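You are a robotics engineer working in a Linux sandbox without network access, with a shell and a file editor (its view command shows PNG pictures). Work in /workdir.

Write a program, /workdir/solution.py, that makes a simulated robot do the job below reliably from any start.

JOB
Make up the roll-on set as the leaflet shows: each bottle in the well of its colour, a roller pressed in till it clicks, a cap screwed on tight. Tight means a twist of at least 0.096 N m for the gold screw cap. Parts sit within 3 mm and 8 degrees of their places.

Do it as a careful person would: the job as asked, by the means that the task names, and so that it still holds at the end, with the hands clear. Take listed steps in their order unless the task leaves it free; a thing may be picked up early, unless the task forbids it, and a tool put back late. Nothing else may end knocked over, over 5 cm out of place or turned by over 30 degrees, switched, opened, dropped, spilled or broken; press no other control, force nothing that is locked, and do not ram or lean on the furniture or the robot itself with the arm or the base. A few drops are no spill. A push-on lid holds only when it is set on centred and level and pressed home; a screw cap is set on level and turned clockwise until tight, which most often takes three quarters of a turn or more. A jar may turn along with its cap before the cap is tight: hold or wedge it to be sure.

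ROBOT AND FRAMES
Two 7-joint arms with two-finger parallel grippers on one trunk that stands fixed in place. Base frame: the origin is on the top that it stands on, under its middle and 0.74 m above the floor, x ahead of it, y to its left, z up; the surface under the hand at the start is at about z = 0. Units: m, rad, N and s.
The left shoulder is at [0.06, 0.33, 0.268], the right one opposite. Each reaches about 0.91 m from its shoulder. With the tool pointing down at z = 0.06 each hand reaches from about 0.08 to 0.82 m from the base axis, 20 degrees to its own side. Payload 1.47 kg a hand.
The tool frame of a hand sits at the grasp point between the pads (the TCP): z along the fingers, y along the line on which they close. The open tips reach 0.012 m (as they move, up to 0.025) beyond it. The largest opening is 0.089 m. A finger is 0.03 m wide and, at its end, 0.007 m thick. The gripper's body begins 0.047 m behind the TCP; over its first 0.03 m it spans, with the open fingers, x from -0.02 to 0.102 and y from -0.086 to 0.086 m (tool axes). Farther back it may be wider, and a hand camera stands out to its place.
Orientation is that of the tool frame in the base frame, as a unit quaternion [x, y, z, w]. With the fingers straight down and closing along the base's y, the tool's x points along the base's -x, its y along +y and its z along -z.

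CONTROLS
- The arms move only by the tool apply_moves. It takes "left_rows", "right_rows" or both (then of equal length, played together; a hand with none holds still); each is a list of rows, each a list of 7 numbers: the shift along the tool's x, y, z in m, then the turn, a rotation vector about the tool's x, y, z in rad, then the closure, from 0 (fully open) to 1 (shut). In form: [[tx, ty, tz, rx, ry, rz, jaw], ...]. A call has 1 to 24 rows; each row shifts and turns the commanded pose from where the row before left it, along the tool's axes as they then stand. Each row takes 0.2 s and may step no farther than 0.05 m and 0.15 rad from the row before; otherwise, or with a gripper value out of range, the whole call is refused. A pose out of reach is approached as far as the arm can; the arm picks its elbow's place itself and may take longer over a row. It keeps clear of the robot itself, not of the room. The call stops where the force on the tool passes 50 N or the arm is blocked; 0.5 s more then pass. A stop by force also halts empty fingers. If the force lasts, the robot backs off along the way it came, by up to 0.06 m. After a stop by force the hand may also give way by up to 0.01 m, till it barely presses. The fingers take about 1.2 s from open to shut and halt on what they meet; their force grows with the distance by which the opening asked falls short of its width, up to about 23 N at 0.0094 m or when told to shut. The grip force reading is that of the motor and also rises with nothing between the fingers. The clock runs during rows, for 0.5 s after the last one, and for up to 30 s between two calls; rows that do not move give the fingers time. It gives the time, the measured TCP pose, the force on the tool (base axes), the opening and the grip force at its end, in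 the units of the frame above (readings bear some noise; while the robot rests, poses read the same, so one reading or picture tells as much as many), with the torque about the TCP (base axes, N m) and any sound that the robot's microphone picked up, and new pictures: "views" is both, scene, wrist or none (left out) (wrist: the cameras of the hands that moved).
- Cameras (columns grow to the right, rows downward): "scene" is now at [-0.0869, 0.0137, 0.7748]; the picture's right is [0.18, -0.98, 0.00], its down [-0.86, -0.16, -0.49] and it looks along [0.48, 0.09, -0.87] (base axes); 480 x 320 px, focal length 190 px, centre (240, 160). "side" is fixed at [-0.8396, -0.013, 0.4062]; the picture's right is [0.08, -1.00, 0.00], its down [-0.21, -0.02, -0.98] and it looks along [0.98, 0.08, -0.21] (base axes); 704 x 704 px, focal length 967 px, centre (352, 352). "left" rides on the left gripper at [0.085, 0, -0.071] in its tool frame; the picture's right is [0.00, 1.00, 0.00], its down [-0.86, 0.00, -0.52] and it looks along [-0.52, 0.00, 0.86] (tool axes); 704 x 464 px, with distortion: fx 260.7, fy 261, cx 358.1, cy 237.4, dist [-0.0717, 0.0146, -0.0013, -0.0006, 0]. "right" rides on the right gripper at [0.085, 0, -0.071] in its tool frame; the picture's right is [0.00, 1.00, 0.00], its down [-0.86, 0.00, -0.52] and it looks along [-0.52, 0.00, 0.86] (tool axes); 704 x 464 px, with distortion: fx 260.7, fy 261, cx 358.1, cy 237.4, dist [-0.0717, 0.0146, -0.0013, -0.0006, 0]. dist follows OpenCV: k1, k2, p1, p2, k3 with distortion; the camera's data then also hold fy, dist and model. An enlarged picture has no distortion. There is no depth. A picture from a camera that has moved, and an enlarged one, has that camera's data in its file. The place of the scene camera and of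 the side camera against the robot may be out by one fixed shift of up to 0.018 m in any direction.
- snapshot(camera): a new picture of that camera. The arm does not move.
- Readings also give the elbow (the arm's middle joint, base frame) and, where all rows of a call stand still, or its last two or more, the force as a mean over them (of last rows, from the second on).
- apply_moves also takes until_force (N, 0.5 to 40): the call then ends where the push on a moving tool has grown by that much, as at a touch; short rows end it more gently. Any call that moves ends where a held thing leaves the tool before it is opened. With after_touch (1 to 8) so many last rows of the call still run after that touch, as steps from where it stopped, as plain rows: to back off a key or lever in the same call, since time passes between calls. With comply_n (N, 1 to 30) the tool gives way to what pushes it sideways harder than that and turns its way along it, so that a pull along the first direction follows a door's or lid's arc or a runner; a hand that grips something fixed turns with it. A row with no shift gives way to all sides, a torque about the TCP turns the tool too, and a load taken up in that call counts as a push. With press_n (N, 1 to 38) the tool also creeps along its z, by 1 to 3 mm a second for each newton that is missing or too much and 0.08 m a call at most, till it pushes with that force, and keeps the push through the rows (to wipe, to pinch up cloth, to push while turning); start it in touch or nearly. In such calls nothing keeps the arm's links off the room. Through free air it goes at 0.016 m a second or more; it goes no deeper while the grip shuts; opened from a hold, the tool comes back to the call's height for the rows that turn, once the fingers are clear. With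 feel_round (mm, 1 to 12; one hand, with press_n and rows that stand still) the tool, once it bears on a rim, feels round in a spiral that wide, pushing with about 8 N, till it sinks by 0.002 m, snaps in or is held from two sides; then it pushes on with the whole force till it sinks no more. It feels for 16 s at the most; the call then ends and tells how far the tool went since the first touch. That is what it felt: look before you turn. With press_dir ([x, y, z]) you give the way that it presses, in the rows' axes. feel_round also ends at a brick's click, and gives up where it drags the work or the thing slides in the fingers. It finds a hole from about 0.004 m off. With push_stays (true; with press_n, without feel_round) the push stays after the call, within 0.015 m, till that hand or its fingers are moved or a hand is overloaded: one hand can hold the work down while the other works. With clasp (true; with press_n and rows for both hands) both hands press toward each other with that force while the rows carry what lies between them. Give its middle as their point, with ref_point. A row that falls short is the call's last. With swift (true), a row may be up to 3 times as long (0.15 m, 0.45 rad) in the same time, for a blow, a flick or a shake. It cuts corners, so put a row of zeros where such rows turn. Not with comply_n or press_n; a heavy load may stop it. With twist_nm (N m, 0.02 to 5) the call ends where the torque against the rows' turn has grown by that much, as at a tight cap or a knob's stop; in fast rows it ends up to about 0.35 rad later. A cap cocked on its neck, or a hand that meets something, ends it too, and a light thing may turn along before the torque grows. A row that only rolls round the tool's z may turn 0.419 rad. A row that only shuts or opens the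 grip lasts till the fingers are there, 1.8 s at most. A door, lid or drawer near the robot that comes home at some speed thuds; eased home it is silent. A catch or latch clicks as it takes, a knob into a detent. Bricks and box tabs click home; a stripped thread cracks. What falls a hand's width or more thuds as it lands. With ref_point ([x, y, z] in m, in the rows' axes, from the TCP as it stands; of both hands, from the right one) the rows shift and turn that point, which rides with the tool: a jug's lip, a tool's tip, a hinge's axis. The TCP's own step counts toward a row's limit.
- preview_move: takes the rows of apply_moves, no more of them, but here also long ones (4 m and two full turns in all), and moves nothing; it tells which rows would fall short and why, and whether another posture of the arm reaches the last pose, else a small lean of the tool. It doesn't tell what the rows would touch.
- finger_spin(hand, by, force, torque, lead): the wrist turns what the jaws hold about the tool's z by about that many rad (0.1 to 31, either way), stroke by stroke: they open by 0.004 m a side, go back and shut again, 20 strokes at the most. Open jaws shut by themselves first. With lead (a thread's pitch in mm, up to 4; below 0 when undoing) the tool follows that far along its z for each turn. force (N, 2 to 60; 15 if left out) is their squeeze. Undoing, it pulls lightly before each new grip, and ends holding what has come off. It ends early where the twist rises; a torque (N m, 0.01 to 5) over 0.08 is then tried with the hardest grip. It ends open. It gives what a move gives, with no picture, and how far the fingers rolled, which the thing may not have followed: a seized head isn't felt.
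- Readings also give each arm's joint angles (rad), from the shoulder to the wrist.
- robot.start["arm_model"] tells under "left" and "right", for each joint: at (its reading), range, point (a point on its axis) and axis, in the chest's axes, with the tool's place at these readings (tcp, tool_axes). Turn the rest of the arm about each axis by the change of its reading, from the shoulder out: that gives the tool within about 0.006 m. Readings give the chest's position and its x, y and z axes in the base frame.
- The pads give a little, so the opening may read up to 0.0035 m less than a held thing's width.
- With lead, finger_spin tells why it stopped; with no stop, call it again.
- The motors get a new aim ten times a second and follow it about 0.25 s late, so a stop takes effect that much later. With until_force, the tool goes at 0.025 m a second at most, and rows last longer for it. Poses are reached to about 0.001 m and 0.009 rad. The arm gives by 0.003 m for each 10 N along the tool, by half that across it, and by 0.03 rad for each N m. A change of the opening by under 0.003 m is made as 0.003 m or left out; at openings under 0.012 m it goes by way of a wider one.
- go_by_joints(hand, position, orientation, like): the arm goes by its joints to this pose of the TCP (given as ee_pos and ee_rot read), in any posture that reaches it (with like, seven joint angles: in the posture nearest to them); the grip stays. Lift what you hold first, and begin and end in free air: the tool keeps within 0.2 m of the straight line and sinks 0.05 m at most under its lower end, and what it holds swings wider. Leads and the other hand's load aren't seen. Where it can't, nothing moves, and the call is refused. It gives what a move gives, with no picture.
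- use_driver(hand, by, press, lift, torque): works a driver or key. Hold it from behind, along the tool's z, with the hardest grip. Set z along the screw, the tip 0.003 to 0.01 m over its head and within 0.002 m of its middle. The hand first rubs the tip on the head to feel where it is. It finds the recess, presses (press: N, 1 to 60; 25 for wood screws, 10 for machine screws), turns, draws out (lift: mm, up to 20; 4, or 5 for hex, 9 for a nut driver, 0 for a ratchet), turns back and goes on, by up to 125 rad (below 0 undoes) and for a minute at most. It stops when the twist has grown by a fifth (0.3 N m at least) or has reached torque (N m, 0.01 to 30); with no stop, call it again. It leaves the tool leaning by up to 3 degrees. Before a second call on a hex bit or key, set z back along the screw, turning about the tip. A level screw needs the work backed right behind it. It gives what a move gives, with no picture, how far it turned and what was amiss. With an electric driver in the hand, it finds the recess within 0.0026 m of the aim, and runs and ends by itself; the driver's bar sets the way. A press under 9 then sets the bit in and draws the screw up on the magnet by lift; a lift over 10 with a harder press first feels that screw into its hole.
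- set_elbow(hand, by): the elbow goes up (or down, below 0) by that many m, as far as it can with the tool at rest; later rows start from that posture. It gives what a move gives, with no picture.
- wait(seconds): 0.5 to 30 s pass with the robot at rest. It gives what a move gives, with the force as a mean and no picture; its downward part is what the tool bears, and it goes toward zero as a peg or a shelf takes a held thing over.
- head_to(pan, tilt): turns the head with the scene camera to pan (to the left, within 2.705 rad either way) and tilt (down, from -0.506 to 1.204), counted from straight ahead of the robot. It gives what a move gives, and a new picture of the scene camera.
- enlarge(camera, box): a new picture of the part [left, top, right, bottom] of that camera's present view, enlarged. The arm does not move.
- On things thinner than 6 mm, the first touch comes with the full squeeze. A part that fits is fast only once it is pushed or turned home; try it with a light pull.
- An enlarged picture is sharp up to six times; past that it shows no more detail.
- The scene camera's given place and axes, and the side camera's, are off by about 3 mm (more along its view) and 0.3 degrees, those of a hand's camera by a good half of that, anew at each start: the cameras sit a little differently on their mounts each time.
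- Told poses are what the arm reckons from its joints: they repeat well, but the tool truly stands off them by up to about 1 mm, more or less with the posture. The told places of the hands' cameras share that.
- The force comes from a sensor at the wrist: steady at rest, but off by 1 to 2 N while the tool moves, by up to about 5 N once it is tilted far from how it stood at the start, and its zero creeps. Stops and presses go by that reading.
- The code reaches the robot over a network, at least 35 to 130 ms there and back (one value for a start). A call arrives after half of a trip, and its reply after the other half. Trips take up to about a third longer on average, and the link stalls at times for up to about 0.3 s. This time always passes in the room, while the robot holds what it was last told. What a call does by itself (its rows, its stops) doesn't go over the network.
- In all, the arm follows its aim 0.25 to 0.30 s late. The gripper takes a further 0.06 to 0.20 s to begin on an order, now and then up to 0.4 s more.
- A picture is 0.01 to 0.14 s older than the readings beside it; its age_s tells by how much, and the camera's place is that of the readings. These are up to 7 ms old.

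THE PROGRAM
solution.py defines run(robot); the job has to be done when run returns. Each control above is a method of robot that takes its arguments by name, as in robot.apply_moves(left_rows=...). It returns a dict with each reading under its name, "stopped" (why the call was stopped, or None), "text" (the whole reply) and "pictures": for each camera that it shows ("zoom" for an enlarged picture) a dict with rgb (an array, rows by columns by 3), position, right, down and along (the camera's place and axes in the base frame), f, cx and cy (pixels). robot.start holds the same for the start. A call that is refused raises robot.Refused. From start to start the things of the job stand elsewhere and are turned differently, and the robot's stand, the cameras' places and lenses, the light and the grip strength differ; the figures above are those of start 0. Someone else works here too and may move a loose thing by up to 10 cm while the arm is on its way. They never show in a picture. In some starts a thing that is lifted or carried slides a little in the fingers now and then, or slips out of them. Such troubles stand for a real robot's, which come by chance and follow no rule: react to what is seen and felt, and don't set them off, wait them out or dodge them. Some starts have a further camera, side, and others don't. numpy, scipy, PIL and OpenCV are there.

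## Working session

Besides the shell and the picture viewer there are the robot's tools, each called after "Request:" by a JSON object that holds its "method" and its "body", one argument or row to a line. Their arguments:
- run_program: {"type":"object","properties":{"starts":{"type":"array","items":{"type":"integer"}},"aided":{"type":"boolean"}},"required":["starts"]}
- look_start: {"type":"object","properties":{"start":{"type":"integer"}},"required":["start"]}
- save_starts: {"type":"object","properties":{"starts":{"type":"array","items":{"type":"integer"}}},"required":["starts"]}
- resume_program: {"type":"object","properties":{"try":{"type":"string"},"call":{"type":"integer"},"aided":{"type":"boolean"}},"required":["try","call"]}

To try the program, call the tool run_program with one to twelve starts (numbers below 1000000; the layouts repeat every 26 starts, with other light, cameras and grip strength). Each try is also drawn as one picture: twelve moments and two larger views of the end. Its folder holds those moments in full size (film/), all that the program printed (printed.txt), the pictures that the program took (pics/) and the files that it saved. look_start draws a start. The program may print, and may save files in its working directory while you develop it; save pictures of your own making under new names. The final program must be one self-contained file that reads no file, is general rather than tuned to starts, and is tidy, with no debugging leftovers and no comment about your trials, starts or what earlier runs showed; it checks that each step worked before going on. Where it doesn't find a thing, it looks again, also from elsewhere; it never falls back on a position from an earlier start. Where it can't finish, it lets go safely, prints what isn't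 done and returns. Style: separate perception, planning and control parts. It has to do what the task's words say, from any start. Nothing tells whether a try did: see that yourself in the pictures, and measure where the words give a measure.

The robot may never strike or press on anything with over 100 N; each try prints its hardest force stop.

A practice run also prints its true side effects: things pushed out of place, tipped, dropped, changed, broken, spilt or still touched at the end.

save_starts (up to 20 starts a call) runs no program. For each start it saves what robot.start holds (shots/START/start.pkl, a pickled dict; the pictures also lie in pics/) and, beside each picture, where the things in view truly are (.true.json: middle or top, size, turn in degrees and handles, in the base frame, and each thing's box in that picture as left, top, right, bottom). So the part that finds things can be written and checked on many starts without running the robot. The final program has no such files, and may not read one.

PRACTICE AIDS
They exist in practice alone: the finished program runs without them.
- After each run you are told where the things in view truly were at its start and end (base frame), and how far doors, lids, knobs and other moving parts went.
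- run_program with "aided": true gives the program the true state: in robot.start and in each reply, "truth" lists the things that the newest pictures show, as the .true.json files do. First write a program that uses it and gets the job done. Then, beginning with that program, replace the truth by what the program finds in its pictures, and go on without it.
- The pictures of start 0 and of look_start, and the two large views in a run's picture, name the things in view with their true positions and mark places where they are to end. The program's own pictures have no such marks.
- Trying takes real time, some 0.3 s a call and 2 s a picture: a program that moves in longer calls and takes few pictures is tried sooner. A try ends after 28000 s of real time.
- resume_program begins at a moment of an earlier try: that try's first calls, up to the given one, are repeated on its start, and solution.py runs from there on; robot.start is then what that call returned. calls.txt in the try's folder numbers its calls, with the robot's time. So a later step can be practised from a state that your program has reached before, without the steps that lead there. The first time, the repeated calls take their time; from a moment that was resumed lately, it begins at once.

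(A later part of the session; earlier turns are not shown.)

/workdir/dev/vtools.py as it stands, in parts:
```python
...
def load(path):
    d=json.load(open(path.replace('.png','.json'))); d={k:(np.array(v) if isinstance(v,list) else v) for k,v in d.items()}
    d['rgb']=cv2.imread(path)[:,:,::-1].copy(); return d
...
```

```bash
cd /workdir; cat dev/src/50_plan.py dev/src/60_control.py
```

```text
OTHER = {"left": "right", "right": "left"}
FIT, PASS, SHIFT = "fit", "pass", "shift"
HOVER = 0.08
STANDOFF = 0.055


@dataclass(eq=False)
class Grasps:
    """Holds on a part that share a use and a width; `tools` are the tool's poses in the part's frame.

    The use is to FIT the part from above, to PASS it to the other hand, or just to SHIFT it into the open.
    The open fingers have to clear `span`, and they shut to `width`.
    """
    use: str
    span: float
    width: float
    tools: np.ndarray
    costs: np.ndarray


def all_round(kind, use, span, width, holds):
    """Grasps from (tool, cost) pairs, repeated round the part's axis."""
    rolls = np.array([pose(rotation=turn(Z, roll * DEG)) for roll in range(0, 360, 15 if kind.round else 90)])
    tools, costs = map(np.array, zip(*holds))
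    return Grasps(use, span, width, (rolls[:, None] @ tools).reshape(-1, 4, 4), np.tile(costs, len(rolls)))


def pad_pose(pitch, tip, width):
    """The tool's pose with the middle of its fingertips at `tip`; pitch 0 is from the top, 90 degrees from the side."""
    return pose(tip, turn(Y, pitch + np.pi)) @ pose((0, 0, -tip_reach(width)))


@functools.cache
def direct_grasps(kind):
    """Holds on the upper portion along the axis, and holds on the lower portion that leave the upper one free."""
    upper_width, lower_width, widest = kind.widths
    fitting = [(pad_pose(0, (kind.upper + short) * Z, upper_width), 100 * short)
               for short in (0, 1.5 * MM if kind is ROLLERS else 5 * MM)]
    pitches = {ROLLERS: (90, 180), CAPS: (90, 105, 165, 180), BOTTLES: (90, 105, 120, 135)}[kind]
    depths = {ROLLERS: (6, 4.5), CAPS: (8, 5), BOTTLES: (8, 3.5, -1)}[kind]
    passing = []
    for degrees, depth in itertools.product(pitches, depths):
        pitch = degrees * DEG
        corner = -depth * MM * (135 - degrees) / 45 if degrees < 150 else FINGER_HALF_WIDTH * (degrees - 120) / 60
        tip = corner + FINGER_HALF_WIDTH * np.cos(pitch), 0, kind.lower - FINGER_HALF_WIDTH * np.sin(pitch)
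        cost = 1 + 0.08 * (depths[0] - depth) + 0.02 * min(degrees - 90, 180 - degrees)
        passing.append((pad_pose(pitch, tip, lower_width) @ pose(rotation=turn(Z, np.pi)), cost))
    span = max(lower_width, widest - 3 * MM)
    return all_round(kind, FIT, upper_width, upper_width, fitting), all_round(kind, PASS, span, lower_width, passing)


@functools.cache
def shifting_grasps(kind):
    """Holds across the middle from any side and from end to end; a light part squares itself as the fingers shut."""
    families, asides = [], (0, -4, 4, -8, 8, -11, 11)
    for skew in (0, -12, 12, -22, 22, 90, 80, 100):
        crosswise, rotation = skew > 45, turn(X, skew * DEG)
        heights = kind.solid.corners @ rotation[:, 1]
        middle = (0 if crosswise or kind is not ROLLERS else -2.2 * MM) * Z
        middle = middle + rotation[:, 1] * ((heights.max() + heights.min()) / 2 - middle @ rotation[:, 1])
        width, holds = kind.length if crosswise else kind.widths[2], []
        for pitch, flipped, depth, aside in itertools.product(
                (90,) if crosswise and skew == 90 else range(0, 181, 15), (False, True), (7, 5), asides):
            tool = pose(middle, rotation) @ pad_pose(pitch * DEG, (0, 0, 0), width)
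            cost = 4 + 0.1 * (7 - depth) + 0.006 * aside ** 2 + 0.03 * min(abs(skew), abs(90 - skew)) + 0.6 * crosswise
            holds.append((tool @ pose((aside * MM, 0, depth * MM), turn(Z, np.pi * flipped)), cost))
        families.append(all_round(kind, SHIFT, np.ptp(heights), width, holds))
    return families


def backed_off(tool, distance):
    return tool @ pose((0, 0, -distance))


@dataclass(eq=False)
class Pick:
    """A plan to take up a part; `hold` is the tool's pose in the part's frame."""
    part: Part
    use: str
    hold: np.ndarray
    width: float
    opening: float
    cost: float
    side: str = None
    posture: np.ndarray = None

    @property
    def tool(self):
        return self.part.pose @ self.hold


def clear_picks(part, grasps, bodies):
    """The picks among these grasps for which the hand has room as it comes in open and then shuts."""
    tools, picks = part.pose @ grasps.tools, []
    leans = np.arccos(np.clip(-tools[:, 2, 2], -1, 1))
    for slack, cramped in ((0.012, 0), (0.007, 0.4), (0.004, 1.2)):
        opening, costs = min(grasps.span + slack, FULL_OPENING), grasps.costs + cramped + 2 * leans ** 2
        hand = hand_spheres(opening, fine=True)
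        tips = hand[hand[:, 2] > tip_reach(opening) - 3 * MM]
        sweep = np.vstack([hand - (0, 0, back, 0) for back in (0, 0.012, 0.035, HOVER)] + [hand_spheres(grasps.width, fine=True)])
        sweep[:, 3] += 0.03 * np.maximum(-sweep[:, 2], 0)
        kept = np.flatnonzero(leans < 50 * DEG)
        for spheres, most in ((tips, 150), (sweep, 40)):
            gaps = gaps_to(bodies, placed(tools[kept], spheres), spheres[:, 3], horizon=0.004)
            totals = costs[kept] + 0.5 * np.maximum(3 - gaps / MM, 0)
            order = [i for i in np.argsort(totals) if gaps[i] > 1.2 * MM][:most]
            kept, totals = kept[order], totals[order]
        picks += [Pick(part, grasps.use, grasps.tools[i], grasps.width, opening, total) for i, total in zip(kept, totals)]
    return picks


class Planner:
    """Chooses holds, postures and places for the two arms in a scene."""

    def __init__(self, arms, scene):
        self.arms, self.scene = arms, scene
        self.meetings = {}

    def space(self, side, spheres=None, other=None, but=None):
        """The room for one arm; without `other`, the other arm is taken to make way."""
        if other is None:
            other = self.arms[OTHER[side]].shoulder[None], Arm.LINK_RADII[:1] + 0.02
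        return Space(self.arms[side], hand_spheres(0.04) if spheres is None else spheres, self.scene.bodies(but), other)

    def pick(self, parts, postures, shunned=()):
        """The best way to take up one of these parts, or None."""
        for families in (direct_grasps, shifting_grasps):
            picks = [pick for part in parts for grasps in families(part.kind)
                     for pick in clear_picks(part, grasps, self.scene.bodies(but=part))]
            best = None
            for pick in sorted(picks, key=lambda pick: pick.cost)[:300]:
                if best and pick.cost + 0.3 > best.cost:
                    break
                for side, start in postures.items():
                    hover = backed_off(pick.tool, HOVER)
                    posture, effort = self.space(side).best_posture(hover, start, then=[pick.tool])
                    cost = pick.cost + 0.4 * effort + 2 * sum(alike(pick.tool, tool) for tool in shunned)
                    if cost < (best.cost if best else np.inf) and self.berth(side, posture, postures) is not None:
                        best = replace(pick, cost=cost, side=side, posture=posture)
            if best:
                return best
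        return None

    def meeting_tools(self, load):
        """Poses for the giving tool such that both tools lean alike, with a cost for each place."""
        axis = load[:3, 2]
        pitch = angle_between(Z, -axis)
        places = itertools.product((0.2, 0.27, 0.34, 0.41), (-0.12, -0.04, 0.04, 0.12, 0.2, 0.28), (0.11, 0.15, 0.2))
        for place, way, skew in itertools.product(places, np.arange(0, 360, 30) * DEG, (0, -20 * DEG, 20 * DEG)):
            along = np.sin(pitch / 2 + skew) * heading(way) - np.cos(pitch / 2 + skew) * Z
            rotation = frame(along, -Z)
            over_stand = FURNITURE["stand"].distance(to_local(self.scene.board, np.array([place]) * (1, 1, 0)))[0] < 0.03
            yield pose(place - rotation @ load[:3, 3], rotation), 8 * place[2] + abs(skew) + 0.7 * over_stand

    def ranked_meetings(self, giver, load, kind):
        """Meeting places in the order of their ease for both arms; the order is kept for like holds."""
        key = giver, round(angle_between(Z, load[:3, 2]) / (15 * DEG))
        if key not in self.meetings:
            toward, ranked = unit(self.arms[OTHER[giver]].shoulder - self.arms[giver].shoulder), []
            for tool, cost in self.meeting_tools(load):
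                if unit(tool[:3, 2] * (1, 1, 0)) @ toward > 0.4:
                    tools = tool, taking_tools(tool, load, kind)[0]
                    for side, goal in zip((giver, OTHER[giver]), tools):
                        cost += awkwardness(self.arms[side].postures(goal, 0.2)).min(initial=np.inf)
                    ranked.append((cost, tool))
            self.meetings[key] = [tool for cost, tool in sorted(ranked, key=lambda pair: pair[0]) if np.isfinite(cost)]
        return self.meetings[key]

    def meetings_for(self, giver, load, postures):
        """Postures of the giver, and postures of the taker short of the part, for passing on a held part."""
        taker, kind = OTHER[giver], load.kind
        giving = np.vstack([hand_spheres(kind.widths[1] + 0.012), cover(load)])
        taking = hand_spheres(kind.widths[2] + 0.012)
        for tool in self.ranked_meetings(giver, load.pose, kind)[:250]:
            space = self.space(giver, giving)
            if gaps_to(space.bodies, placed(tool[None], giving), giving[:, 3])[0] < 0.02:
                continue
            give, _ = space.best_posture(tool, postures[giver], 0.02, then=[backed_off(tool, STANDOFF)])
            if give is None:
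                continue
            other, options = self.space(taker, taking, space.occupied(give)), []
            for goal in taking_tools(tool, load.pose, kind):
                take, effort = other.best_posture(backed_off(goal, STANDOFF), postures[taker], 0.02, then=[goal])
                if take is not None and other.gaps(take)[0] > 0.004 and hands_clear(tool, giving, goal, taking):
                    options.append((effort, take))
            if options:
                yield give, min(options, key=lambda option: option[0])[1]

    def parks(self, side):
        """Postures in which an arm waits high above the table."""
        arm, space = self.arms[side], self.space(side, hand_spheres(FULL_OPENING))
        outward = np.sign(arm.shoulder[1])
        for degrees, radius in itertools.product((10, -20, 50, 100), (0.27, 0.22)):
            way = heading(outward * degrees * DEG)
            postures = arm.postures(pose(arm.shoulder * (1, 1, 0) + radius * way + 0.36 * Z, frame(-Z, -way)))
            for posture in postures[np.argsort(awkwardness(postures))[:1]]:
                if space.gaps(posture)[0] > 0.03:
                    yield posture

    def berth(self, side, posture, postures):
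        """A posture for the other arm, its present one if that will do, that leaves room for this one's."""
        other = OTHER[side]
        centres, radii = self.space(side, hand_spheres(FULL_OPENING)).occupied(posture)
        for berth in itertools.chain([postures[other]], self.parks(other)):
            if gaps_between(centres[None], radii, *self.space(other, hand_spheres(FULL_OPENING)).occupied(berth))[0] > 0.05:
                return berth
        return None

    def reach(self, side, tools, start, spheres=None, back=HOVER):
        """Of several tool poses, the easiest to come down to, and the posture `back` short of it."""
        space, options = self.space(side, spheres), []
        for tool, cost in tools:
            posture, effort = space.best_posture(backed_off(tool, back), start, then=[tool])
            if posture is not None and space.gaps(posture)[0] > 0.01:
                options.append((cost + effort, tool, posture))
        return min(options, key=lambda option: option[0])[1:] if options else (None, None)

    def open_places(self, part):
        """Poses in which a part could be laid with room all round it, nearest first."""
        grid = np.array(list(itertools.product(np.arange(0.12, 0.6, 0.015), np.arange(-0.3, 0.45, 0.015), [0.0])))
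        ring = np.array([radius * heading(a) + 0.003 * Z for radius in (0.015, 0.03, 0.045) for a in np.arange(12) * 30 * DEG])
        bodies, places = self.scene.bodies(but=part), []
        for level, surface in ((0, "table"), (BOARD_TOP, "board")):
            around = grid[:, None] + level * Z + ring * (1 + part.kind.length / 0.15, 1 + part.kind.length / 0.15, 1)
            under = FURNITURE[surface].distance(to_local(self.scene.board, around - 0.005 * Z)).max(1) < 0
            edge = FURNITURE["table"].distance(to_local(self.scene.board, grid - 0.05 * Z)) < -0.049
            room = gaps_to([body for body in bodies if body.name not in ("table", surface)], around, 0)
            places += [(norm(place - part.centre) - 6 * min(gap, 0.03), place + level * Z)
                       for place, gap in zip(grid[under & edge], room[under & edge]) if gap > 0.004]
        return [place for _, place in sorted(places, key=lambda pair: pair[0])]


def resting_pose(part, place):
    """The pose in which a part rests at a place, turned as little as may be from its present one."""
    rest = min(part.kind.rests, key=lambda rest: abs(rest - angle_between(part.axis, Z)))
    axis = np.cos(rest) * Z + np.sin(rest) * unit(part.axis * (1, 1, 0))
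    rotation = turn(unit(np.cross(part.axis, axis)), angle_between(part.axis, axis)) @ part.pose[:3, :3]
    return pose(place + resting_height(part.kind, rotation) * Z, rotation)


def yawed(at, angle):
    return pose(at[:3, 3], turn(Z, angle) @ at[:3, :3])


def alike(a, b):
    return norm(a[:3, 3] - b[:3, 3]) < 0.01 and norm(rotation_between(a, b)) < 0.2


def taking_tools(giving_tool, load, kind):
    """The two poses in which the other hand takes a part's upper portion, closing across the giver's fingers."""
    reach = to_local(load, fingers(kind.widths[1]).corners)
    top = reach[norm(reach[:, :2]) < 0.035, 2].max()
    tip = giving_tool @ load @ pose((0, 0, max(kind.upper, top + 3 * MM) + tip_reach(kind.widths[0])))
    return [pose(tip[:3, 3], frame(-tip[:3, 2], sign * giving_tool[:3, 1])) for sign in (1, -1)]


def hands_clear(tool, spheres, other_tool, other_spheres):
    """Whether two hands keep apart, leaving aside their fingertips, which interlace."""
    bulk, other_bulk = (hand[hand[:, 2] < -0.03] for hand in (spheres, other_spheres))
    return gaps_between(placed(tool[None], bulk), bulk[:, 3], placed(other_tool[None], other_bulk)[0], other_bulk[:, 3])[0] > 0.008


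# ======================================================================================
# CONTROL
# ======================================================================================

class Trouble(Exception):
    """A step did not work out."""


class Hand:
    """One arm with its gripper and its camera."""

    def __init__(self, robot, side):
        self.robot, self.side = robot, side
        self.arm = Arm(robot.start["arm_model"][side], np.array(robot.start["chest position"]))
        self.lens = robot.start["pictures"][side]
        self.camera = Camera()
        self.read(robot.start)
        self.aim, self.asked_opening = self.pose, FULL_OPENING
        self.load = None

    def read(self, reply):
        self.pose = pose(reply[f"{self.side}_ee_pos"], Rotation.from_quat(reply[f"{self.side}_ee_rot"]).as_matrix())
        self.posture = np.array(reply[f"{self.side}_joint angles"])
        self.opening = reply[f"{self.side}_opening"]
        self.force = np.array(reply[f"{self.side}_ft_force"])
        self.moment = np.array(reply[f"{self.side}_moment"])
        return reply

    def go(self, posture, tool=None):
        """Turn the joints evenly to a posture; `tool` is its exact tool pose where that matters."""
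        tool = self.arm.tool(posture) if tool is None else tool
        try:
            reply = self.read(self.robot.go_by_joints(
                hand=self.side, position=tool[:3, 3].tolist(), like=posture.tolist(),
                orientation=Rotation.from_matrix(tool[:3, :3]).as_quat().tolist()))
        except self.robot.Refused as refusal:
            raise Trouble(f"the {self.side} arm refused a move: {refusal}")
        self.settle(reply, tool)
        if reply["stopped"]:
            raise Trouble(f"the {self.side} arm was stopped: {reply['stopped']}")

    def settle(self, reply, aim):
        self.aim = self.pose if reply["stopped"] else aim

    def spheres(self):
        hand = hand_spheres(self.opening)
        return hand if self.load is None else np.vstack([hand, cover(self.load)])

    def fingers(self):
        return Body("fingers", fingers(self.opening), self.pose)

    def held(self):
        """The part in the hand, in the base frame."""
        return Part(self.load.colour, self.pose @ self.load.pose)

    def holds(self, width):
        return width - 0.005 < self.opening < width + 0.009

    def rows(self, goal, step):
        turning = rotation_between(self.aim, goal)
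        shift = goal[:3, 3] - self.aim[:3, 3]
        count = int(min(24, max(norm(shift) / step, norm(turning) / 0.12) + 1))
        stages = [between(self.aim, goal, i / count) for i in range(count)]
        return [[*(shift / count @ stage[:3, :3]), *(turning / count), self.closure] for stage in stages]

    @property
    def closure(self):
        return float(np.clip(1 - self.asked_opening / FULL_OPENING, 0, 1))

    def play(self, rows, **options):
        rows = np.array(rows, float).tolist()
        return self.read(self.robot.apply_moves(**{f"{self.side}_rows": rows}, **options))

    def slide(self, goal, step=0.025, **options):
        """Move the tool straight to a pose, and tell whether it got there without a stop."""
        reply = self.play(self.rows(goal, step), **options)
        self.settle(reply, goal)
        return not reply["stopped"]

    def grip(self, opening):
        self.asked_opening = opening
        self.play([[0, 0, 0, 0, 0, 0, self.closure]])

    def look(self):
        return View(self.robot.snapshot(camera=self.side)["pictures"][self.side], self.camera)

    def zoom(self, point, radius):
        """An enlarged picture of the ball about a point."""
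        local = to_local(self.pose @ CAMERA_MOUNT, point)
        lens, (height, width) = self.lens, self.lens["rgb"].shape[:2]
        plane = local[:2] / max(local[2], 0.01)
        squared = min(plane @ plane, 3.0)
        pixel = (lens["cx"], lens["cy"]) + lens["f"] * plane * (1 + lens["dist"][0] * squared + lens["dist"][1] * squared ** 2)
        half = np.clip(lens["f"] * radius * np.sqrt(1 + squared) / max(local[2], 0.01) / height, 1 / 12, 0.49)
        half = half * np.array([width, height])
        pixel = np.clip(pixel, half, (width, height) - half)
        box = np.r_[pixel - half, pixel + half].round().astype(int).tolist()
        return View(self.robot.enlarge(camera=self.side, box=box)["pictures"]["zoom"], self.camera)


class Arms:
    """Moves the two arms through the room, clear of things and of each other."""

    def __init__(self, hands, planner):
        self.hands, self.planner = hands, planner

    def postures(self):
        return {side: hand.posture for side, hand in self.hands.items()}

    def travel(self, hand, posture, tool=None):
        """Take a hand to a posture while the other one stays where it is."""
        other = self.hands[OTHER[hand.side]]
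        occupied = self.planner.space(other.side, other.spheres()).occupied(other.posture)
        path = self.planner.space(hand.side, hand.spheres(), occupied).path(hand.posture, posture)
        if path is None:
            raise Trouble(f"no clear way for the {hand.side} arm")
        for waypoint in path[:-1]:
            hand.go(waypoint)
        hand.go(posture, tool)

    def bring(self, hand, posture, tool=None):
        """Take a hand to a posture, once the other one has made way."""
        other = self.hands[OTHER[hand.side]]
        berth = self.planner.berth(hand.side, posture, self.postures())
        if berth is not None and berth is not other.posture:
            self.travel(other, berth)
        self.travel(hand, posture, tool)

    def park(self, hand):
        other = self.hands[OTHER[hand.side]]
        space = self.planner.space(hand.side, hand.spheres(), self.planner.space(other.side, other.spheres()).occupied(other.posture))
        for posture in self.planner.parks(hand.side):
            if space.gaps(posture)[0] > 0.03:
                return self.travel(hand, posture)
```

```bash
cd /workdir; cat dev/src/70_job.py dev/log.py dev/e5.py dev/e6.py
```

```text
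# ======================================================================================
# JOB
# ======================================================================================

class Surveyor:
    """Looks the table over with the hands' cameras and keeps the scene up to date."""

    LOOKOUTS = (("left", 0.3, 0.18), ("right", 0.3, -0.12), ("left", 0.45, 0.25), ("right", 0.42, -0.02))
    STATIONS = ((0.2, 0.045, 1), (-0.18, 0.045, 1), (0.17, -0.05, -1), (-0.15, -0.05, -1))
    SPARE_STATIONS = ((0.32, 0.2, 1), (-0.03, 0.12, 1), (-0.3, -0.1, -1), (0.36, -0.1, -1), (0, 0, -1), (0.1, 0.12, -1))

    def __init__(self, arms, planner, scene):
        self.arms, self.planner, self.scene = arms, planner, scene

    def find_board(self):
        for side, x, y in self.LOOKOUTS:
            hand = self.arms.hands[side]
            _, posture = self.planner.reach(side, [(pose((x, y, 0.34), frame(-Z, -X)), 0)], hand.posture, back=0)
            if posture is None:
                continue
            self.arms.bring(hand, posture)
            view = hand.look()
            found = find_stand(view)
            if found:
                self.scene.board, self.scene.wells = refine_stand([view], *found), found[1]
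                return
        raise Trouble("the stand was not found")

    def visit(self, u, v, facing, hands=None):
        """Bring a hand to a station over the board, and return it; each hand has its own end of the board."""
        board = self.scene.board
        tool = board @ pose((u, v, 0.32), frame(-Z, facing * Y))
        for hand in hands or sorted(self.arms.hands.values(), key=lambda hand: -u * to_local(board, hand.arm.shoulder)[0]):
            _, posture = self.planner.reach(hand.side, [(tool, 0)], hand.posture, back=0)
            if posture is not None:
                self.arms.bring(hand, posture)
                return hand
        return None

    def calibrate(self, hand):
        """Learn the camera's white from the marble, and its place from the fingertips; return a view."""
        for station in sorted(self.STATIONS, key=lambda station: (-station[2], station[0] * hand.arm.shoulder[1] < 0)):
            if self.visit(*station, hands=[hand]):
                hand.camera.white = white_of(hand.look(), self.scene.board)
                offset, share = camera_offset(hand.zoom(hand.pose[:3, 3], 0.055), hand.opening)
                if share > 0.35:
                    hand.camera.offset = offset
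                    return hand.look()
        raise Trouble(f"the {hand.side} camera could not be calibrated")

    def first_survey(self):
        self.find_board()
        views = [self.calibrate(hand) for hand in self.arms.hands.values()]
        self.scene.board = refine_stand(views, self.scene.board, self.scene.wells)
        self.scene.leaflet = find_leaflet(views, self.scene.board) or self.scene.leaflet
        self.survey(list(KIND_OF_COLOUR))

    def survey(self, colours, stations=STATIONS):
        """Find the loose parts of these colours anew."""
        scene, taken, places = self.scene, [], []
        others = [part for part in scene.loose if part.colour not in colours]
        known = scene.known() + others
        for u, v, facing in stations:
            hand = self.visit(u, v, facing)
            if hand is None:
                continue
            wide, zooms, centres = hand.look(), [], []
            fresh = [wide.on_level(pixel, 0.02) for colour in colours for pixel in spots(wide, colour, scene.board, known)]
            places = fresh + places
            for place in places:
                near = abs(to_local(scene.board, place)[0] - 1.5 * u) < 0.3 or stations is not self.STATIONS
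                if near and wide.shows(wide.project(place), 8) and all(norm(place - centre) > 0.022 for centre in centres):
                    centres.append(place)
                    zooms.append(hand.zoom(place, 0.055))
            taken.append((wide, zooms))
        scene.loose = others + find_parts(colours, taken, scene.board, known)

    def loose(self, colour):
        """The loose parts of a colour; where none is known, look again, also from elsewhere."""
        for stations in (None, self.STATIONS, self.SPARE_STATIONS):
            if stations:
                self.survey([colour], stations)
            parts = [part for part in self.scene.loose if part.colour == colour]
            if parts:
                return parts
        raise Trouble(f"no {colour} {KIND_OF_COLOUR[colour].name} was found")

    def forget(self, colour):
        self.scene.loose = [part for part in self.scene.loose if part.colour != colour]


class Handler:
    """Takes parts up and turns them, by passing them on or laying them down, until they can be fitted."""

    def __init__(self, arms, planner, scene, surveyor):
        self.arms, self.planner, self.scene, self.surveyor = arms, planner, scene, surveyor
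        self.missed = []

    def fetch(self, colour):
        """Return a hand that holds a part of this colour from the top."""
        for _ in range(6):
            pick = self.planner.pick(self.surveyor.loose(colour), self.arms.postures(), self.missed)
            if pick is None:
                raise Trouble(f"there is no room to take up a {colour} {KIND_OF_COLOUR[colour].name}")
            hand = self.arms.hands[pick.side]
            if not self.take_up(hand, pick):
                continue
            if pick.use == FIT:
                return hand
            if pick.use == PASS:
                return self.pass_on(hand)
            self.lay_down(hand)
        raise Trouble(f"no {colour} {KIND_OF_COLOUR[colour].name} could be taken up")

    def take_up(self, hand, pick):
        """Carry out a pick, unless a close look shows that the part is not as it was thought to be."""
        hand.grip(pick.opening)
        self.arms.bring(hand, pick.posture, backed_off(pick.tool, HOVER))
        view = hand.zoom(pick.part.centre, 0.75 * pick.part.kind.length + 0.005)
        part = refit(pick.part, view)
        if part is None:
            self.surveyor.forget(pick.part.colour)
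            return False
        righted = right_way_round(part, [view])
        self.scene.loose[self.scene.loose.index(pick.part)] = righted
        if righted is not part:
            return False
        tool = part.pose @ pick.hold
        hand.slide(backed_off(tool, 0.05))
        arrived = hand.slide(tool, until_force=4) or norm(hand.pose[:3, 3] - tool[:3, 3]) < 2 * MM
        if arrived:
            hand.grip(0)
        if not (arrived and hand.holds(pick.width)):
            hand.grip(pick.opening)
            hand.slide(backed_off(tool, HOVER))
            self.missed.append(tool)
            self.surveyor.forget(part.colour)
            raise Trouble(f"the {hand.side} hand missed the {part.name}")
        self.scene.loose.remove(part)
        hand.load = Part(part.colour, inverse(pick.hold))
        hand.slide(backed_off(tool, HOVER), step=0.012)
        self.check_hold(hand, pick.width)
        return True

    def check_hold(self, hand, width):
        if not hand.holds(width):
            raise Trouble(f"the {hand.load.name} left the {hand.side} hand")

    def pass_on(self, giver):
        """Pass the held part to the other hand, which takes it from the top; return that hand."""
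        taker, kind = self.arms.hands[OTHER[giver.side]], giver.load.kind
        meeting = next(self.planner.meetings_for(giver.side, giver.load, self.arms.postures()), None)
        if meeting is None:
            raise Trouble(f"there is no place to pass the {giver.load.name} on")
        taker.grip(kind.widths[2] + 0.010)
        self.arms.bring(giver, meeting[0])
        self.arms.travel(taker, meeting[1])
        views = [hand.zoom(giver.held().centre, 0.6 * kind.length + 0.008) for hand in (giver, taker)]
        self.check_hold(giver, kind.widths[1])
        for view in views:
            view.screens = [giver.fingers(), taker.fingers()]
        load = fit_held(giver.load, views[0].tool, views)
        if load is None:
            raise Trouble(f"the {giver.load.name} is not seen in the {giver.side} hand")
        giver.load = load
        tool = min(taking_tools(views[0].tool, load.pose, kind), key=lambda tool: norm(rotation_between(taker.pose, tool)))
        taker.slide(backed_off(tool, 0.035))
        if not taker.slide(tool, until_force=4) and norm(taker.pose[:3, 3] - tool[:3, 3]) > 2.5 * MM:
            taker.slide(backed_off(tool, STANDOFF))
            raise Trouble(f"the {taker.side} hand could not reach round the {load.name}")
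        taker.grip(0)
        if not taker.holds(kind.widths[0]):
            taker.grip(kind.widths[2] + 0.010)
            taker.slide(backed_off(tool, STANDOFF))
            raise Trouble(f"the {taker.side} hand did not get the {load.name}")
        taker.load, giver.load = Part(load.colour, inverse(taker.pose) @ views[0].tool @ load.pose), None
        giver.grip(kind.widths[2] + 0.010)
        giver.slide(backed_off(giver.aim, STANDOFF))
        self.arms.park(giver)
        return taker

    def lay_down(self, hand):
        """Lay the held part down gently where there is room round it."""
        held, load = hand.held(), hand.load
        for place in self.planner.open_places(held)[:40:2]:
            rest = resting_pose(held, place)
            if (rest @ inverse(load.pose))[2, 2] > -np.cos(40 * DEG):
                rest = pose(place + resting_height(load.kind, held.pose[:3, :3]) * Z, held.pose[:3, :3])
            tools = [(yawed(rest, yaw * DEG) @ inverse(load.pose), 0) for yaw in (0, 45, -45, 90, -90, 180)]
            tool, posture = self.planner.reach(hand.side, tools, hand.posture, hand.spheres())
            if tool is not None:
                break
        else:
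            raise Trouble(f"there is no room to lay the {load.name} down")
        self.arms.bring(hand, posture, backed_off(tool, HOVER))
        hand.slide(shifted(tool, 0.02 * Z))
        hand.slide(shifted(tool, -0.004 * Z), step=0.002, until_force=3)
        hand.slide(shifted(hand.aim, 0.5 * MM * Z))
        hand.load = None
        hand.grip(min(hand.opening + 0.014, FULL_OPENING))
        hand.slide(backed_off(hand.aim, HOVER))
        self.surveyor.survey([load.colour])


import time, pickle
np.set_printoptions(precision=4,suppress=True,linewidth=200)
class Logged:
    """dev: counts calls and prints stops and sounds"""
    def __init__(self,robot,verbose=False): self.r=robot; self.start=robot.start; self.Refused=robot.Refused; self.n=0; self.quiet=False; self.verbose=verbose; self.last=robot.start; self.truth=robot.start.get('truth')
    def __getattr__(self,name):
        f=getattr(self.r,name)
        def call(**k):
            self.n+=1
            rep=f(**k)
            if 'time' in rep: self.last=rep
            if rep.get('truth'): self.truth=rep['truth']
            snd=[l for l in rep['text'].split('\n') if 'sound' in l.lower() or 'hear' in l.lower()]
            if (rep.get('stopped') or snd) and not self.quiet: print('  #%d %s: %s %s'%(self.n,name,(rep.get('stopped') or '').replace('; the commanded pose now lies on the row\'s line, as far along as the tool got','').replace('the force on the tool changed by as much as was asked','FORCE'),snd or ''))
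            return rep
        return call
def things(R):
    t=R.truth; return t['things'] if isinstance(t,dict) else t
def true_near(R,p,word=''):
    T=[t for t in things(R) if word in t['name']]
    if not T: return None
    t=min(T,key=lambda t:norm(np.array(t['centre'])-p)); return (p-t['centre'])*1e3,t['tilt'],t['yaw']
def setup(robot):
    R=Logged(robot); hands={s:Hand(R,s) for s in OTHER}; A={s:h.arm for s,h in hands.items()}
    scene=Scene(A.values(),robot.start['head pan, tilt'][0]); P=Planner(A,scene); arms=Arms(hands,P); S=Surveyor(arms,P,scene); H=Handler(arms,P,scene,S)
    return R,hands,scene,P,arms,S,H
def bare_hand(robot,side):
    R=Logged(robot); h=Hand.__new__(Hand); h.robot,h.side=R,side; h.read(robot.start); h.aim=h.pose; h.asked_opening=0; h.load=None
    return R,h
def tail(R): return ' | '.join(l for l in R.last['text'].split('\n') if not l.startswith(('left','right','chest','head','time')))
def run(robot):
    R,hands,scene,P,arms,S,H=setup(robot)
    S.first_survey()
    print('survey',R.n,R.last['time'],scene.leaflet.name,[p.colour for p in scene.loose],[h.camera.offset for h in hands.values()])
    for colour in ('green','red'):
        hand=H.fetch(colour); print('fetched',R.n,hand.side,hand.opening,hand.load.centre)
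        well=scene.well(colour)
        tools=[(yawed(well,k*np.pi/2)@inverse(hand.load.pose),0) for k in range(4)]
        tools=[(t,2+2*t[:3,0]@scene.board[:3,1]) for t,_ in tools]
        tool,q=P.reach(hand.side,tools,hand.posture,hand.spheres(),back=0.105)
        arms.bring(hand,q,backed_off(tool,0.105))
        v=hand.zoom(hand.held().centre,0.05); v.screens=[hand.fingers()]
        load=fit_held(hand.load,v.tool,[v]); print('load',hand.load.centre,load.centre,load.axis,true_near(R,(v.tool@load.pose)[:3,3],colour))
        w=hand.zoom(to_world(scene.board,(scene.wells[colour],0,STAND_TOP)),0.07); w.screens=[hand.fingers(),hand.held()]
        b=refine_stand([w],scene.board,scene.wells); print('board',(b[:3,3]-scene.board[:3,3])*1e3,rotation_between(scene.board,b)/DEG)
        scene.board=b; well=scene.well(colour)
        goal=min((yawed(well,k*np.pi/2)@inverse(load.pose) for k in range(4)),key=lambda t:norm(rotation_between(tool,t)))
        hand.load=load
        hand.slide(shifted(goal,0.03*Z)); print('above',(hand.pose[:3,3]-hand.aim[:3,3])*1e3,hand.force)
        hand.slide(shifted(goal,-0.012*Z),step=0.003,until_force=8); print('down',(hand.pose[:3,3]-goal[:3,3])*1e3,hand.force,hand.moment)
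        hand.slide(shifted(hand.aim,0.003*Z)); mid=hand.aim
        for d in ((1,0,0),(-1,0,0),(0,1,0),(0,-1,0)):
            hand.slide(shifted(mid,scene.board[:3,:3]@d*0.004),step=0.0005,until_force=2.5); print(d,(hand.pose[:3,3]-mid[:3,3])@scene.board[:3,:3]*1e3,hand.force@scene.board[:3,:3])
            hand.slide(mid)
        hand.slide(shifted(mid,-0.002*Z))
        hand.grip(0.04); hand.load=None; hand.slide(backed_off(hand.aim,0.06)); scene.stacks[colour].append(Part(colour,well))
        v=hand.zoom(well[:3,3],0.05); print(true_near(R,well[:3,3],colour))
        arms.park(hand)
def run(robot):
    R,h=bare_hand(robot,'left'); top=h.pose; R.quiet=True
    still=lambda n:[[0,0,0,0,0,0,1]]*n
    def goto(p): h.aim=h.pose; h.slide(shifted(h.pose,(0,0,p[2,3]-h.pose[2,3]))); h.slide(p)
    goto(shifted(top,(0,0,-0.004))); h.play(still(12),press_n=8,comply_n=1); h.aim=h.pose
    h.slide(shifted(h.pose,0.005*Z)); mid=h.aim; ext=[]
    for d in np.array(((1,1,0),(-1,-1,0),(1,-1,0),(-1,1,0)))/2**.5:
        h.slide(shifted(mid,d*0.003),step=0.0002,until_force=1.5); ext.append(h.pose[:3,3]); h.slide(mid)
    c=np.mean(ext,0); print('ext',((np.array(ext)-top[:3,3])*1e3).round(1).tolist())
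    centre=pose((c[0],c[1],top[2,3]),top[:3,:3])
    for off in ((1.2,0),(-1.2,0),(0,1.2),(0,-1.2),(1.4,1.4),(-1.4,-1.4),(1.4,-1.4),(-1.4,1.4)):
        start=shifted(centre,np.array((*off,-3))*MM); out=[]
        for mode in ('comply','p4c','touch'):
            goto(start); t0=R.last['time']; f0,m0=h.force,h.moment; at=(h.pose[:2,3]-centre[:2,3])*1e3
            if mode=='comply': h.slide(shifted(start,-0.008*Z),step=0.00034,comply_n=1,until_force=12)
            if mode=='p4c': h.play(still(15),press_n=4,comply_n=1)
            if mode=='touch': h.play(still(6),press_n=5)
            out.append('%s %s>%s'%(mode,at.round(1),((h.pose[:3,3]-centre[:3,3])*1e3).round(1)))
        F,M=h.force-f0,h.moment-m0; M=M-np.cross((0,0,-0.060),F)
        print(off,' '.join(out),'F',F.round(1),'at',(np.array([-M[1],M[0]])/max(F[2],1)*1e3).round(0))
```

View /workdir/start0/pics/000_scene.png

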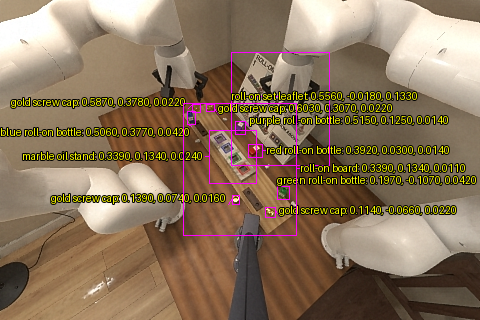

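```bash
cd /workdir; ls runs pics dev; cat dev/t24.py; python3 -c "
import json
t=json.load(open('shots/0/pics/000_scene.true.json'))
print(json.dumps(t)[:3000])"; cat runs/015_start0/printed.txt | tail -20
```

```text
dev:
build.sh
data.py
e1.py
e2.py
e3.py
e4.py
e5.py
e6.py
fits.pkl
g1.py
kin0.py
log.py
m1.png
m2.png
mont.py
shapefit.py
sol.py
src
t1.py
t10.py
t11.py
t12.py
t13.py
t14.py
t15.py
t16.out
t16.py
t17.py
t18.py
t19.py
t2.py
t20.py
t21.py
t22.py
t23.py
t24.py
t25.py
t3.py
t4.py
t5.py
t6.py
t7.py
t8.py
t9.py
topview.py
vtools.py
worlds.pkl
xlib.py

pics:

runs:
002_start1
004_start0
005_start0
006_start0
007_start0
008_start0
009_start0
009_start1
010_start10
010_start11
010_start12
010_start13
010_start2
010_start3
010_start4
010_start5
010_start6
010_start7
010_start8
010_start9
011_start14
011_start15
011_start16
011_start17
011_start18
011_start19
011_start20
011_start21
011_start22
011_start23
011_start24
011_start25
012_start0
013_start0
014_start0
015_start0
from data import *
import time,multiprocessing
W=pickle.load(open('worlds.pkl','rb'))
def world(n):
    w=W[n]; st=pickle.load(open(f'/workdir/shots/{n}/start.pkl','rb'))
    arms={s:Arm(st['arm_model'][s],np.array(st['chest position'])) for s in OTHER}
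    sc=Scene(arms.values(),w['pan']); sc.board,sc.wells=w['board'],w['wells']; sc.leaflet=Body('leaflet',LEAFLET,w['leaflet'])
    sc.loose=[Part(*p) for p in w['parts']]
    return sc,Planner(arms,sc)
def one(n):
    sc,P=world(n); out=[]; parks={s:list(P.parks(s)) for s in OTHER}; post={s:parks[s][-1] for s in OTHER}; line='%2d parks %s '%(n,[len(p) for p in parks.values()]); tm=0
    for col in list(OIL_COLOURS)+['pale']*4+['gold']*4:
        parts=[p for p in sc.loose if p.colour==col]
        if not parts: continue
        t0=time.time(); pk=P.pick(parts,post); tm=max(tm,time.time()-t0)
        if pk is None: out.append('   NONE %s %s'%(col,[(p.centre.round(3).tolist(),round(angle_between(p.axis,Z)/DEG)) for p in parts])); sc.loose.remove(parts[0]); continue
        g=pk; pitch=angle_between(g.hold[:3,2],-Z)/DEG; load=Part(col,inverse(g.hold))
        line+=' %s%s%.1f'%(pk.side[0],g.use[0].upper(),pk.cost)
        if (g.use==SHIFT and pk.cost>5.3) or g.use!=SHIFT and pk.cost>3.2: out.append('   %s %s at %s tilt %.0f pitch %.0f lean %.0f width %.0f open %.0f cost %.1f x%+.0f'%(g.use,col,pk.part.centre.round(3),angle_between(pk.part.axis,Z)/DEG,pitch,angle_between(pk.tool[:3,2],-Z)/DEG,g.width*1e3,pk.opening*1e3,pk.cost,load.axis[0]))
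        if g.use==PASS:
            t0=time.time(); m=next(P.meetings_for(pk.side,load,{**post,pk.side:pk.posture}),None); tm=max(tm,time.time()-t0)
            if m is None: out.append('   NO MEETING %s %s pitch %.0f x %+.1f'%(col,pk.side,pitch,load.axis[0]))
            elif len(sys.argv)>1: out.append('   meet %s %s %s %s'%(pk.side,P.arms[pk.side].tool(m[0])[:3,3].round(2),m[0].round(1),m[1].round(1)))
        sc.loose.remove(pk.part)
        if col in OIL_COLOURS: sc.stacks[col].append(Part(col,sc.well(col)))
    return [line+' t%.1f'%tm]+out
if __name__=='__main__':
    for out in multiprocessing.Pool(2).imap(one,[int(a) for a in sys.argv[1:]] or range(26)): print('\n'.join(out))
{"time_s": 0.0, "things": [{"name": "purple roll-on bottle", "centre": [0.515, 0.125, 0.014], "size": [0.028, 0.028, 0.066], "yaw": -111.0, "tilt": 90, "foot_top_z": [0.0, 0.028], "box": [235, 121, 245, 134]}, {"name": "blue roll-on bottle", "centre": [0.506, 0.377, 0.042], "size": [0.028, 0.028, 0.066], "yaw": -155.0, "tilt": 0, "foot_top_z": [0.009, 0.075], "box": [187, 111, 195, 124]}, {"name": "green roll-on bottle", "centre": [0.197, -0.107, 0.042], "size": [0.028, 0.028, 0.066], "yaw": 68.0, "tilt": 0, "foot_top_z": [0.009, 0.075], "box": [277, 186, 289, 199]}, {"name": "red roll-on bottle", "centre": [0.392, 0.03, 0.014], "size": [0.028, 0.028, 0.066], "yaw": 139.0, "tilt": 90, "foot_top_z": [0.0, 0.028], "box": [248, 144, 262, 157]}, {"name": "roller ball insert", "centre": [0.55, 0.215, 0.008], "size": [0.018, 0.018, 0.024], "yaw": 30.0, "tilt": 100, "foot_top_z": [-0.004, 0.021]}, {"name": "roller ball insert", "centre": [0.393, 0.312, 0.009], "size": [0.018, 0.018, 0.024], "yaw": -177.0, "tilt": 83, "foot_top_z": [-0.003, 0.021]}, {"name": "roller ball insert", "centre": [0.317,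 -0.034, 0.009], "size": [0.018, 0.018, 0.024], "yaw": -140.0, "tilt": 101, "foot_top_z": [-0.003, 0.02]}, {"name": "roller ball insert", "centre": [0.168, -0.159, 0.008], "size": [0.018, 0.018, 0.024], "yaw": -6.0, "tilt": 100, "foot_top_z": [-0.004, 0.021]}, {"name": "gold screw cap", "centre": [0.587, 0.378, 0.022], "size": [0.026, 0.026, 0.032], "yaw": 45.0, "tilt": 90, "foot_top_z": [0.009, 0.035], "box": [192, 104, 200, 112]}, {"name": "gold screw cap", "centre": [0.603, 0.307, 0.022], "size": [0.026, 0.026, 0.032], "yaw": -43.0, "tilt": 90, "foot_top_z": [0.009, 0.035], "box": [206, 104, 214, 111]}, {"name": "gold screw cap", "centre": [0.139, 0.074, 0.016], "size": [0.026, 0.026, 0.032], "yaw": 107.0, "tilt": 180, "foot_top_z": [0.0, 0.032], "box": [232, 195, 239, 204]}, {"name": "gold screw cap", "centre": [0.114, -0.066, 0.022], "size": [0.026, 0.026, 0.032], "yaw": -118.0, "tilt": 90, "foot_top_z": [0.009, 0.035], "box": [265, 207, 275, 217]}, {"name": "roll-on set leaflet", "centre": [0.556, -0.018, 0.133], "size": [0.42, 0.193, 0.265], "yaw": -134.0, "tilt": 0, "foot_top_z": [0.0, 0.265], "box": [231, 52, 329, 165]}, {"name": "marble oil stand", "centre": [0.339, 0.134, 0.024], "size": [0.27, 0.076, 0.03], "yaw": -135.0, "tilt": 0, "foot_top_z": [0.009, 0.039], "box": [209, 130, 256, 183]}, {"name": "roll-on board", "centre": [0.339, 0.134, 0.011], "size": [0.72, 0.15, 0.021], "yaw": -135.0, "tilt": 0, "foot_top_z": [0.0, 0.021], "box": [183, 103, 296, 235]}]}
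ext [[0.0, 0.8, -22.6], [-0.8, 0.4, -19.4], [-0.2, 0.0, -20.3], [-0.3, 1.2, -19.0]]
(1.2, 0) comply [ 1.  -0.2]>[ 0.5 -0.5 -7.4] p4c [1.3 0.1]>[ -0.4   0.2 -11.6] touch [ 1.  -0.6]>[ 1.8 -0.6 -6.5] F [-1.   1.4  3.4] at [21. -7.]
(-1.2, 0) comply [-1.3  0.5]>[-0.5  0.2 -7.7] p4c [-1.3 -0.1]>[ -0.6   0.  -20. ] touch [-1.   0.2]>[ -1.    0.1 -12. ] F [0.6 0.1 0.8] at [34.  4.]
(0, 1.2) comply [-0.3  1.5]>[-0.4  0.4 -9.4] p4c [-0.6  1.7]>[ -0.4   0.5 -21.3] touch [-0.2  1.8]>[ -0.1   1.1 -10.4] F [-1.  -2.5  1.1] at [64. 18.]
(0, -1.2) comply [ 0.4 -1.1]>[-0.9 -0.5 -8. ] p4c [-0.8 -1.5]>[ -0.5  -0.1 -19.1] touch [-0.3 -1.1]>[ 0.  -1.7 -6.9] F [-1.8  2.1  5.8] at [17. -4.]
(1.4, 1.4) comply [0.8 2.1]>[-0.2  0.5 -8.3] p4c [1.6 1.3]>[  0.4   0.5 -11.9] touch [1.3 1. ]>[ 1.3 -0.1 -6.8] F [-1.7 -1.2  4.5] at [ 7. 20.]
(-1.4, -1.4) comply [-1.5 -0.2]>[-1.   0.7 -8.8] p4c [-1.5 -1.4]>[  0.1   0.1 -13.9] touch [-1.9 -1.1]>[-0.5 -2.  -6.3] F [1.3 2.4 5.1] at [-13.   1.]
(1.4, -1.4) comply [ 0.5 -1.4]>[-0.5  0.1 -9.7] p4c [ 0.9 -1.7]>[ -0.2  -0.2 -12.4] touch [ 1.7 -1.6]>[ 1.7 -1.3 -5.7] F [-1.   1.1  3.1] at [13.  5.]
(-1.4, 1.4) comply [-1.1  0.8]>[ -0.7   0.1 -11. ] p4c [-0.9  1.6]>[ -0.7   0.3 -24.4] touch [-0.8  1.5]>[ -0.6   1.  -11.2] F [ 1.9 -2.   0.9] at [-14.  30.]
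```

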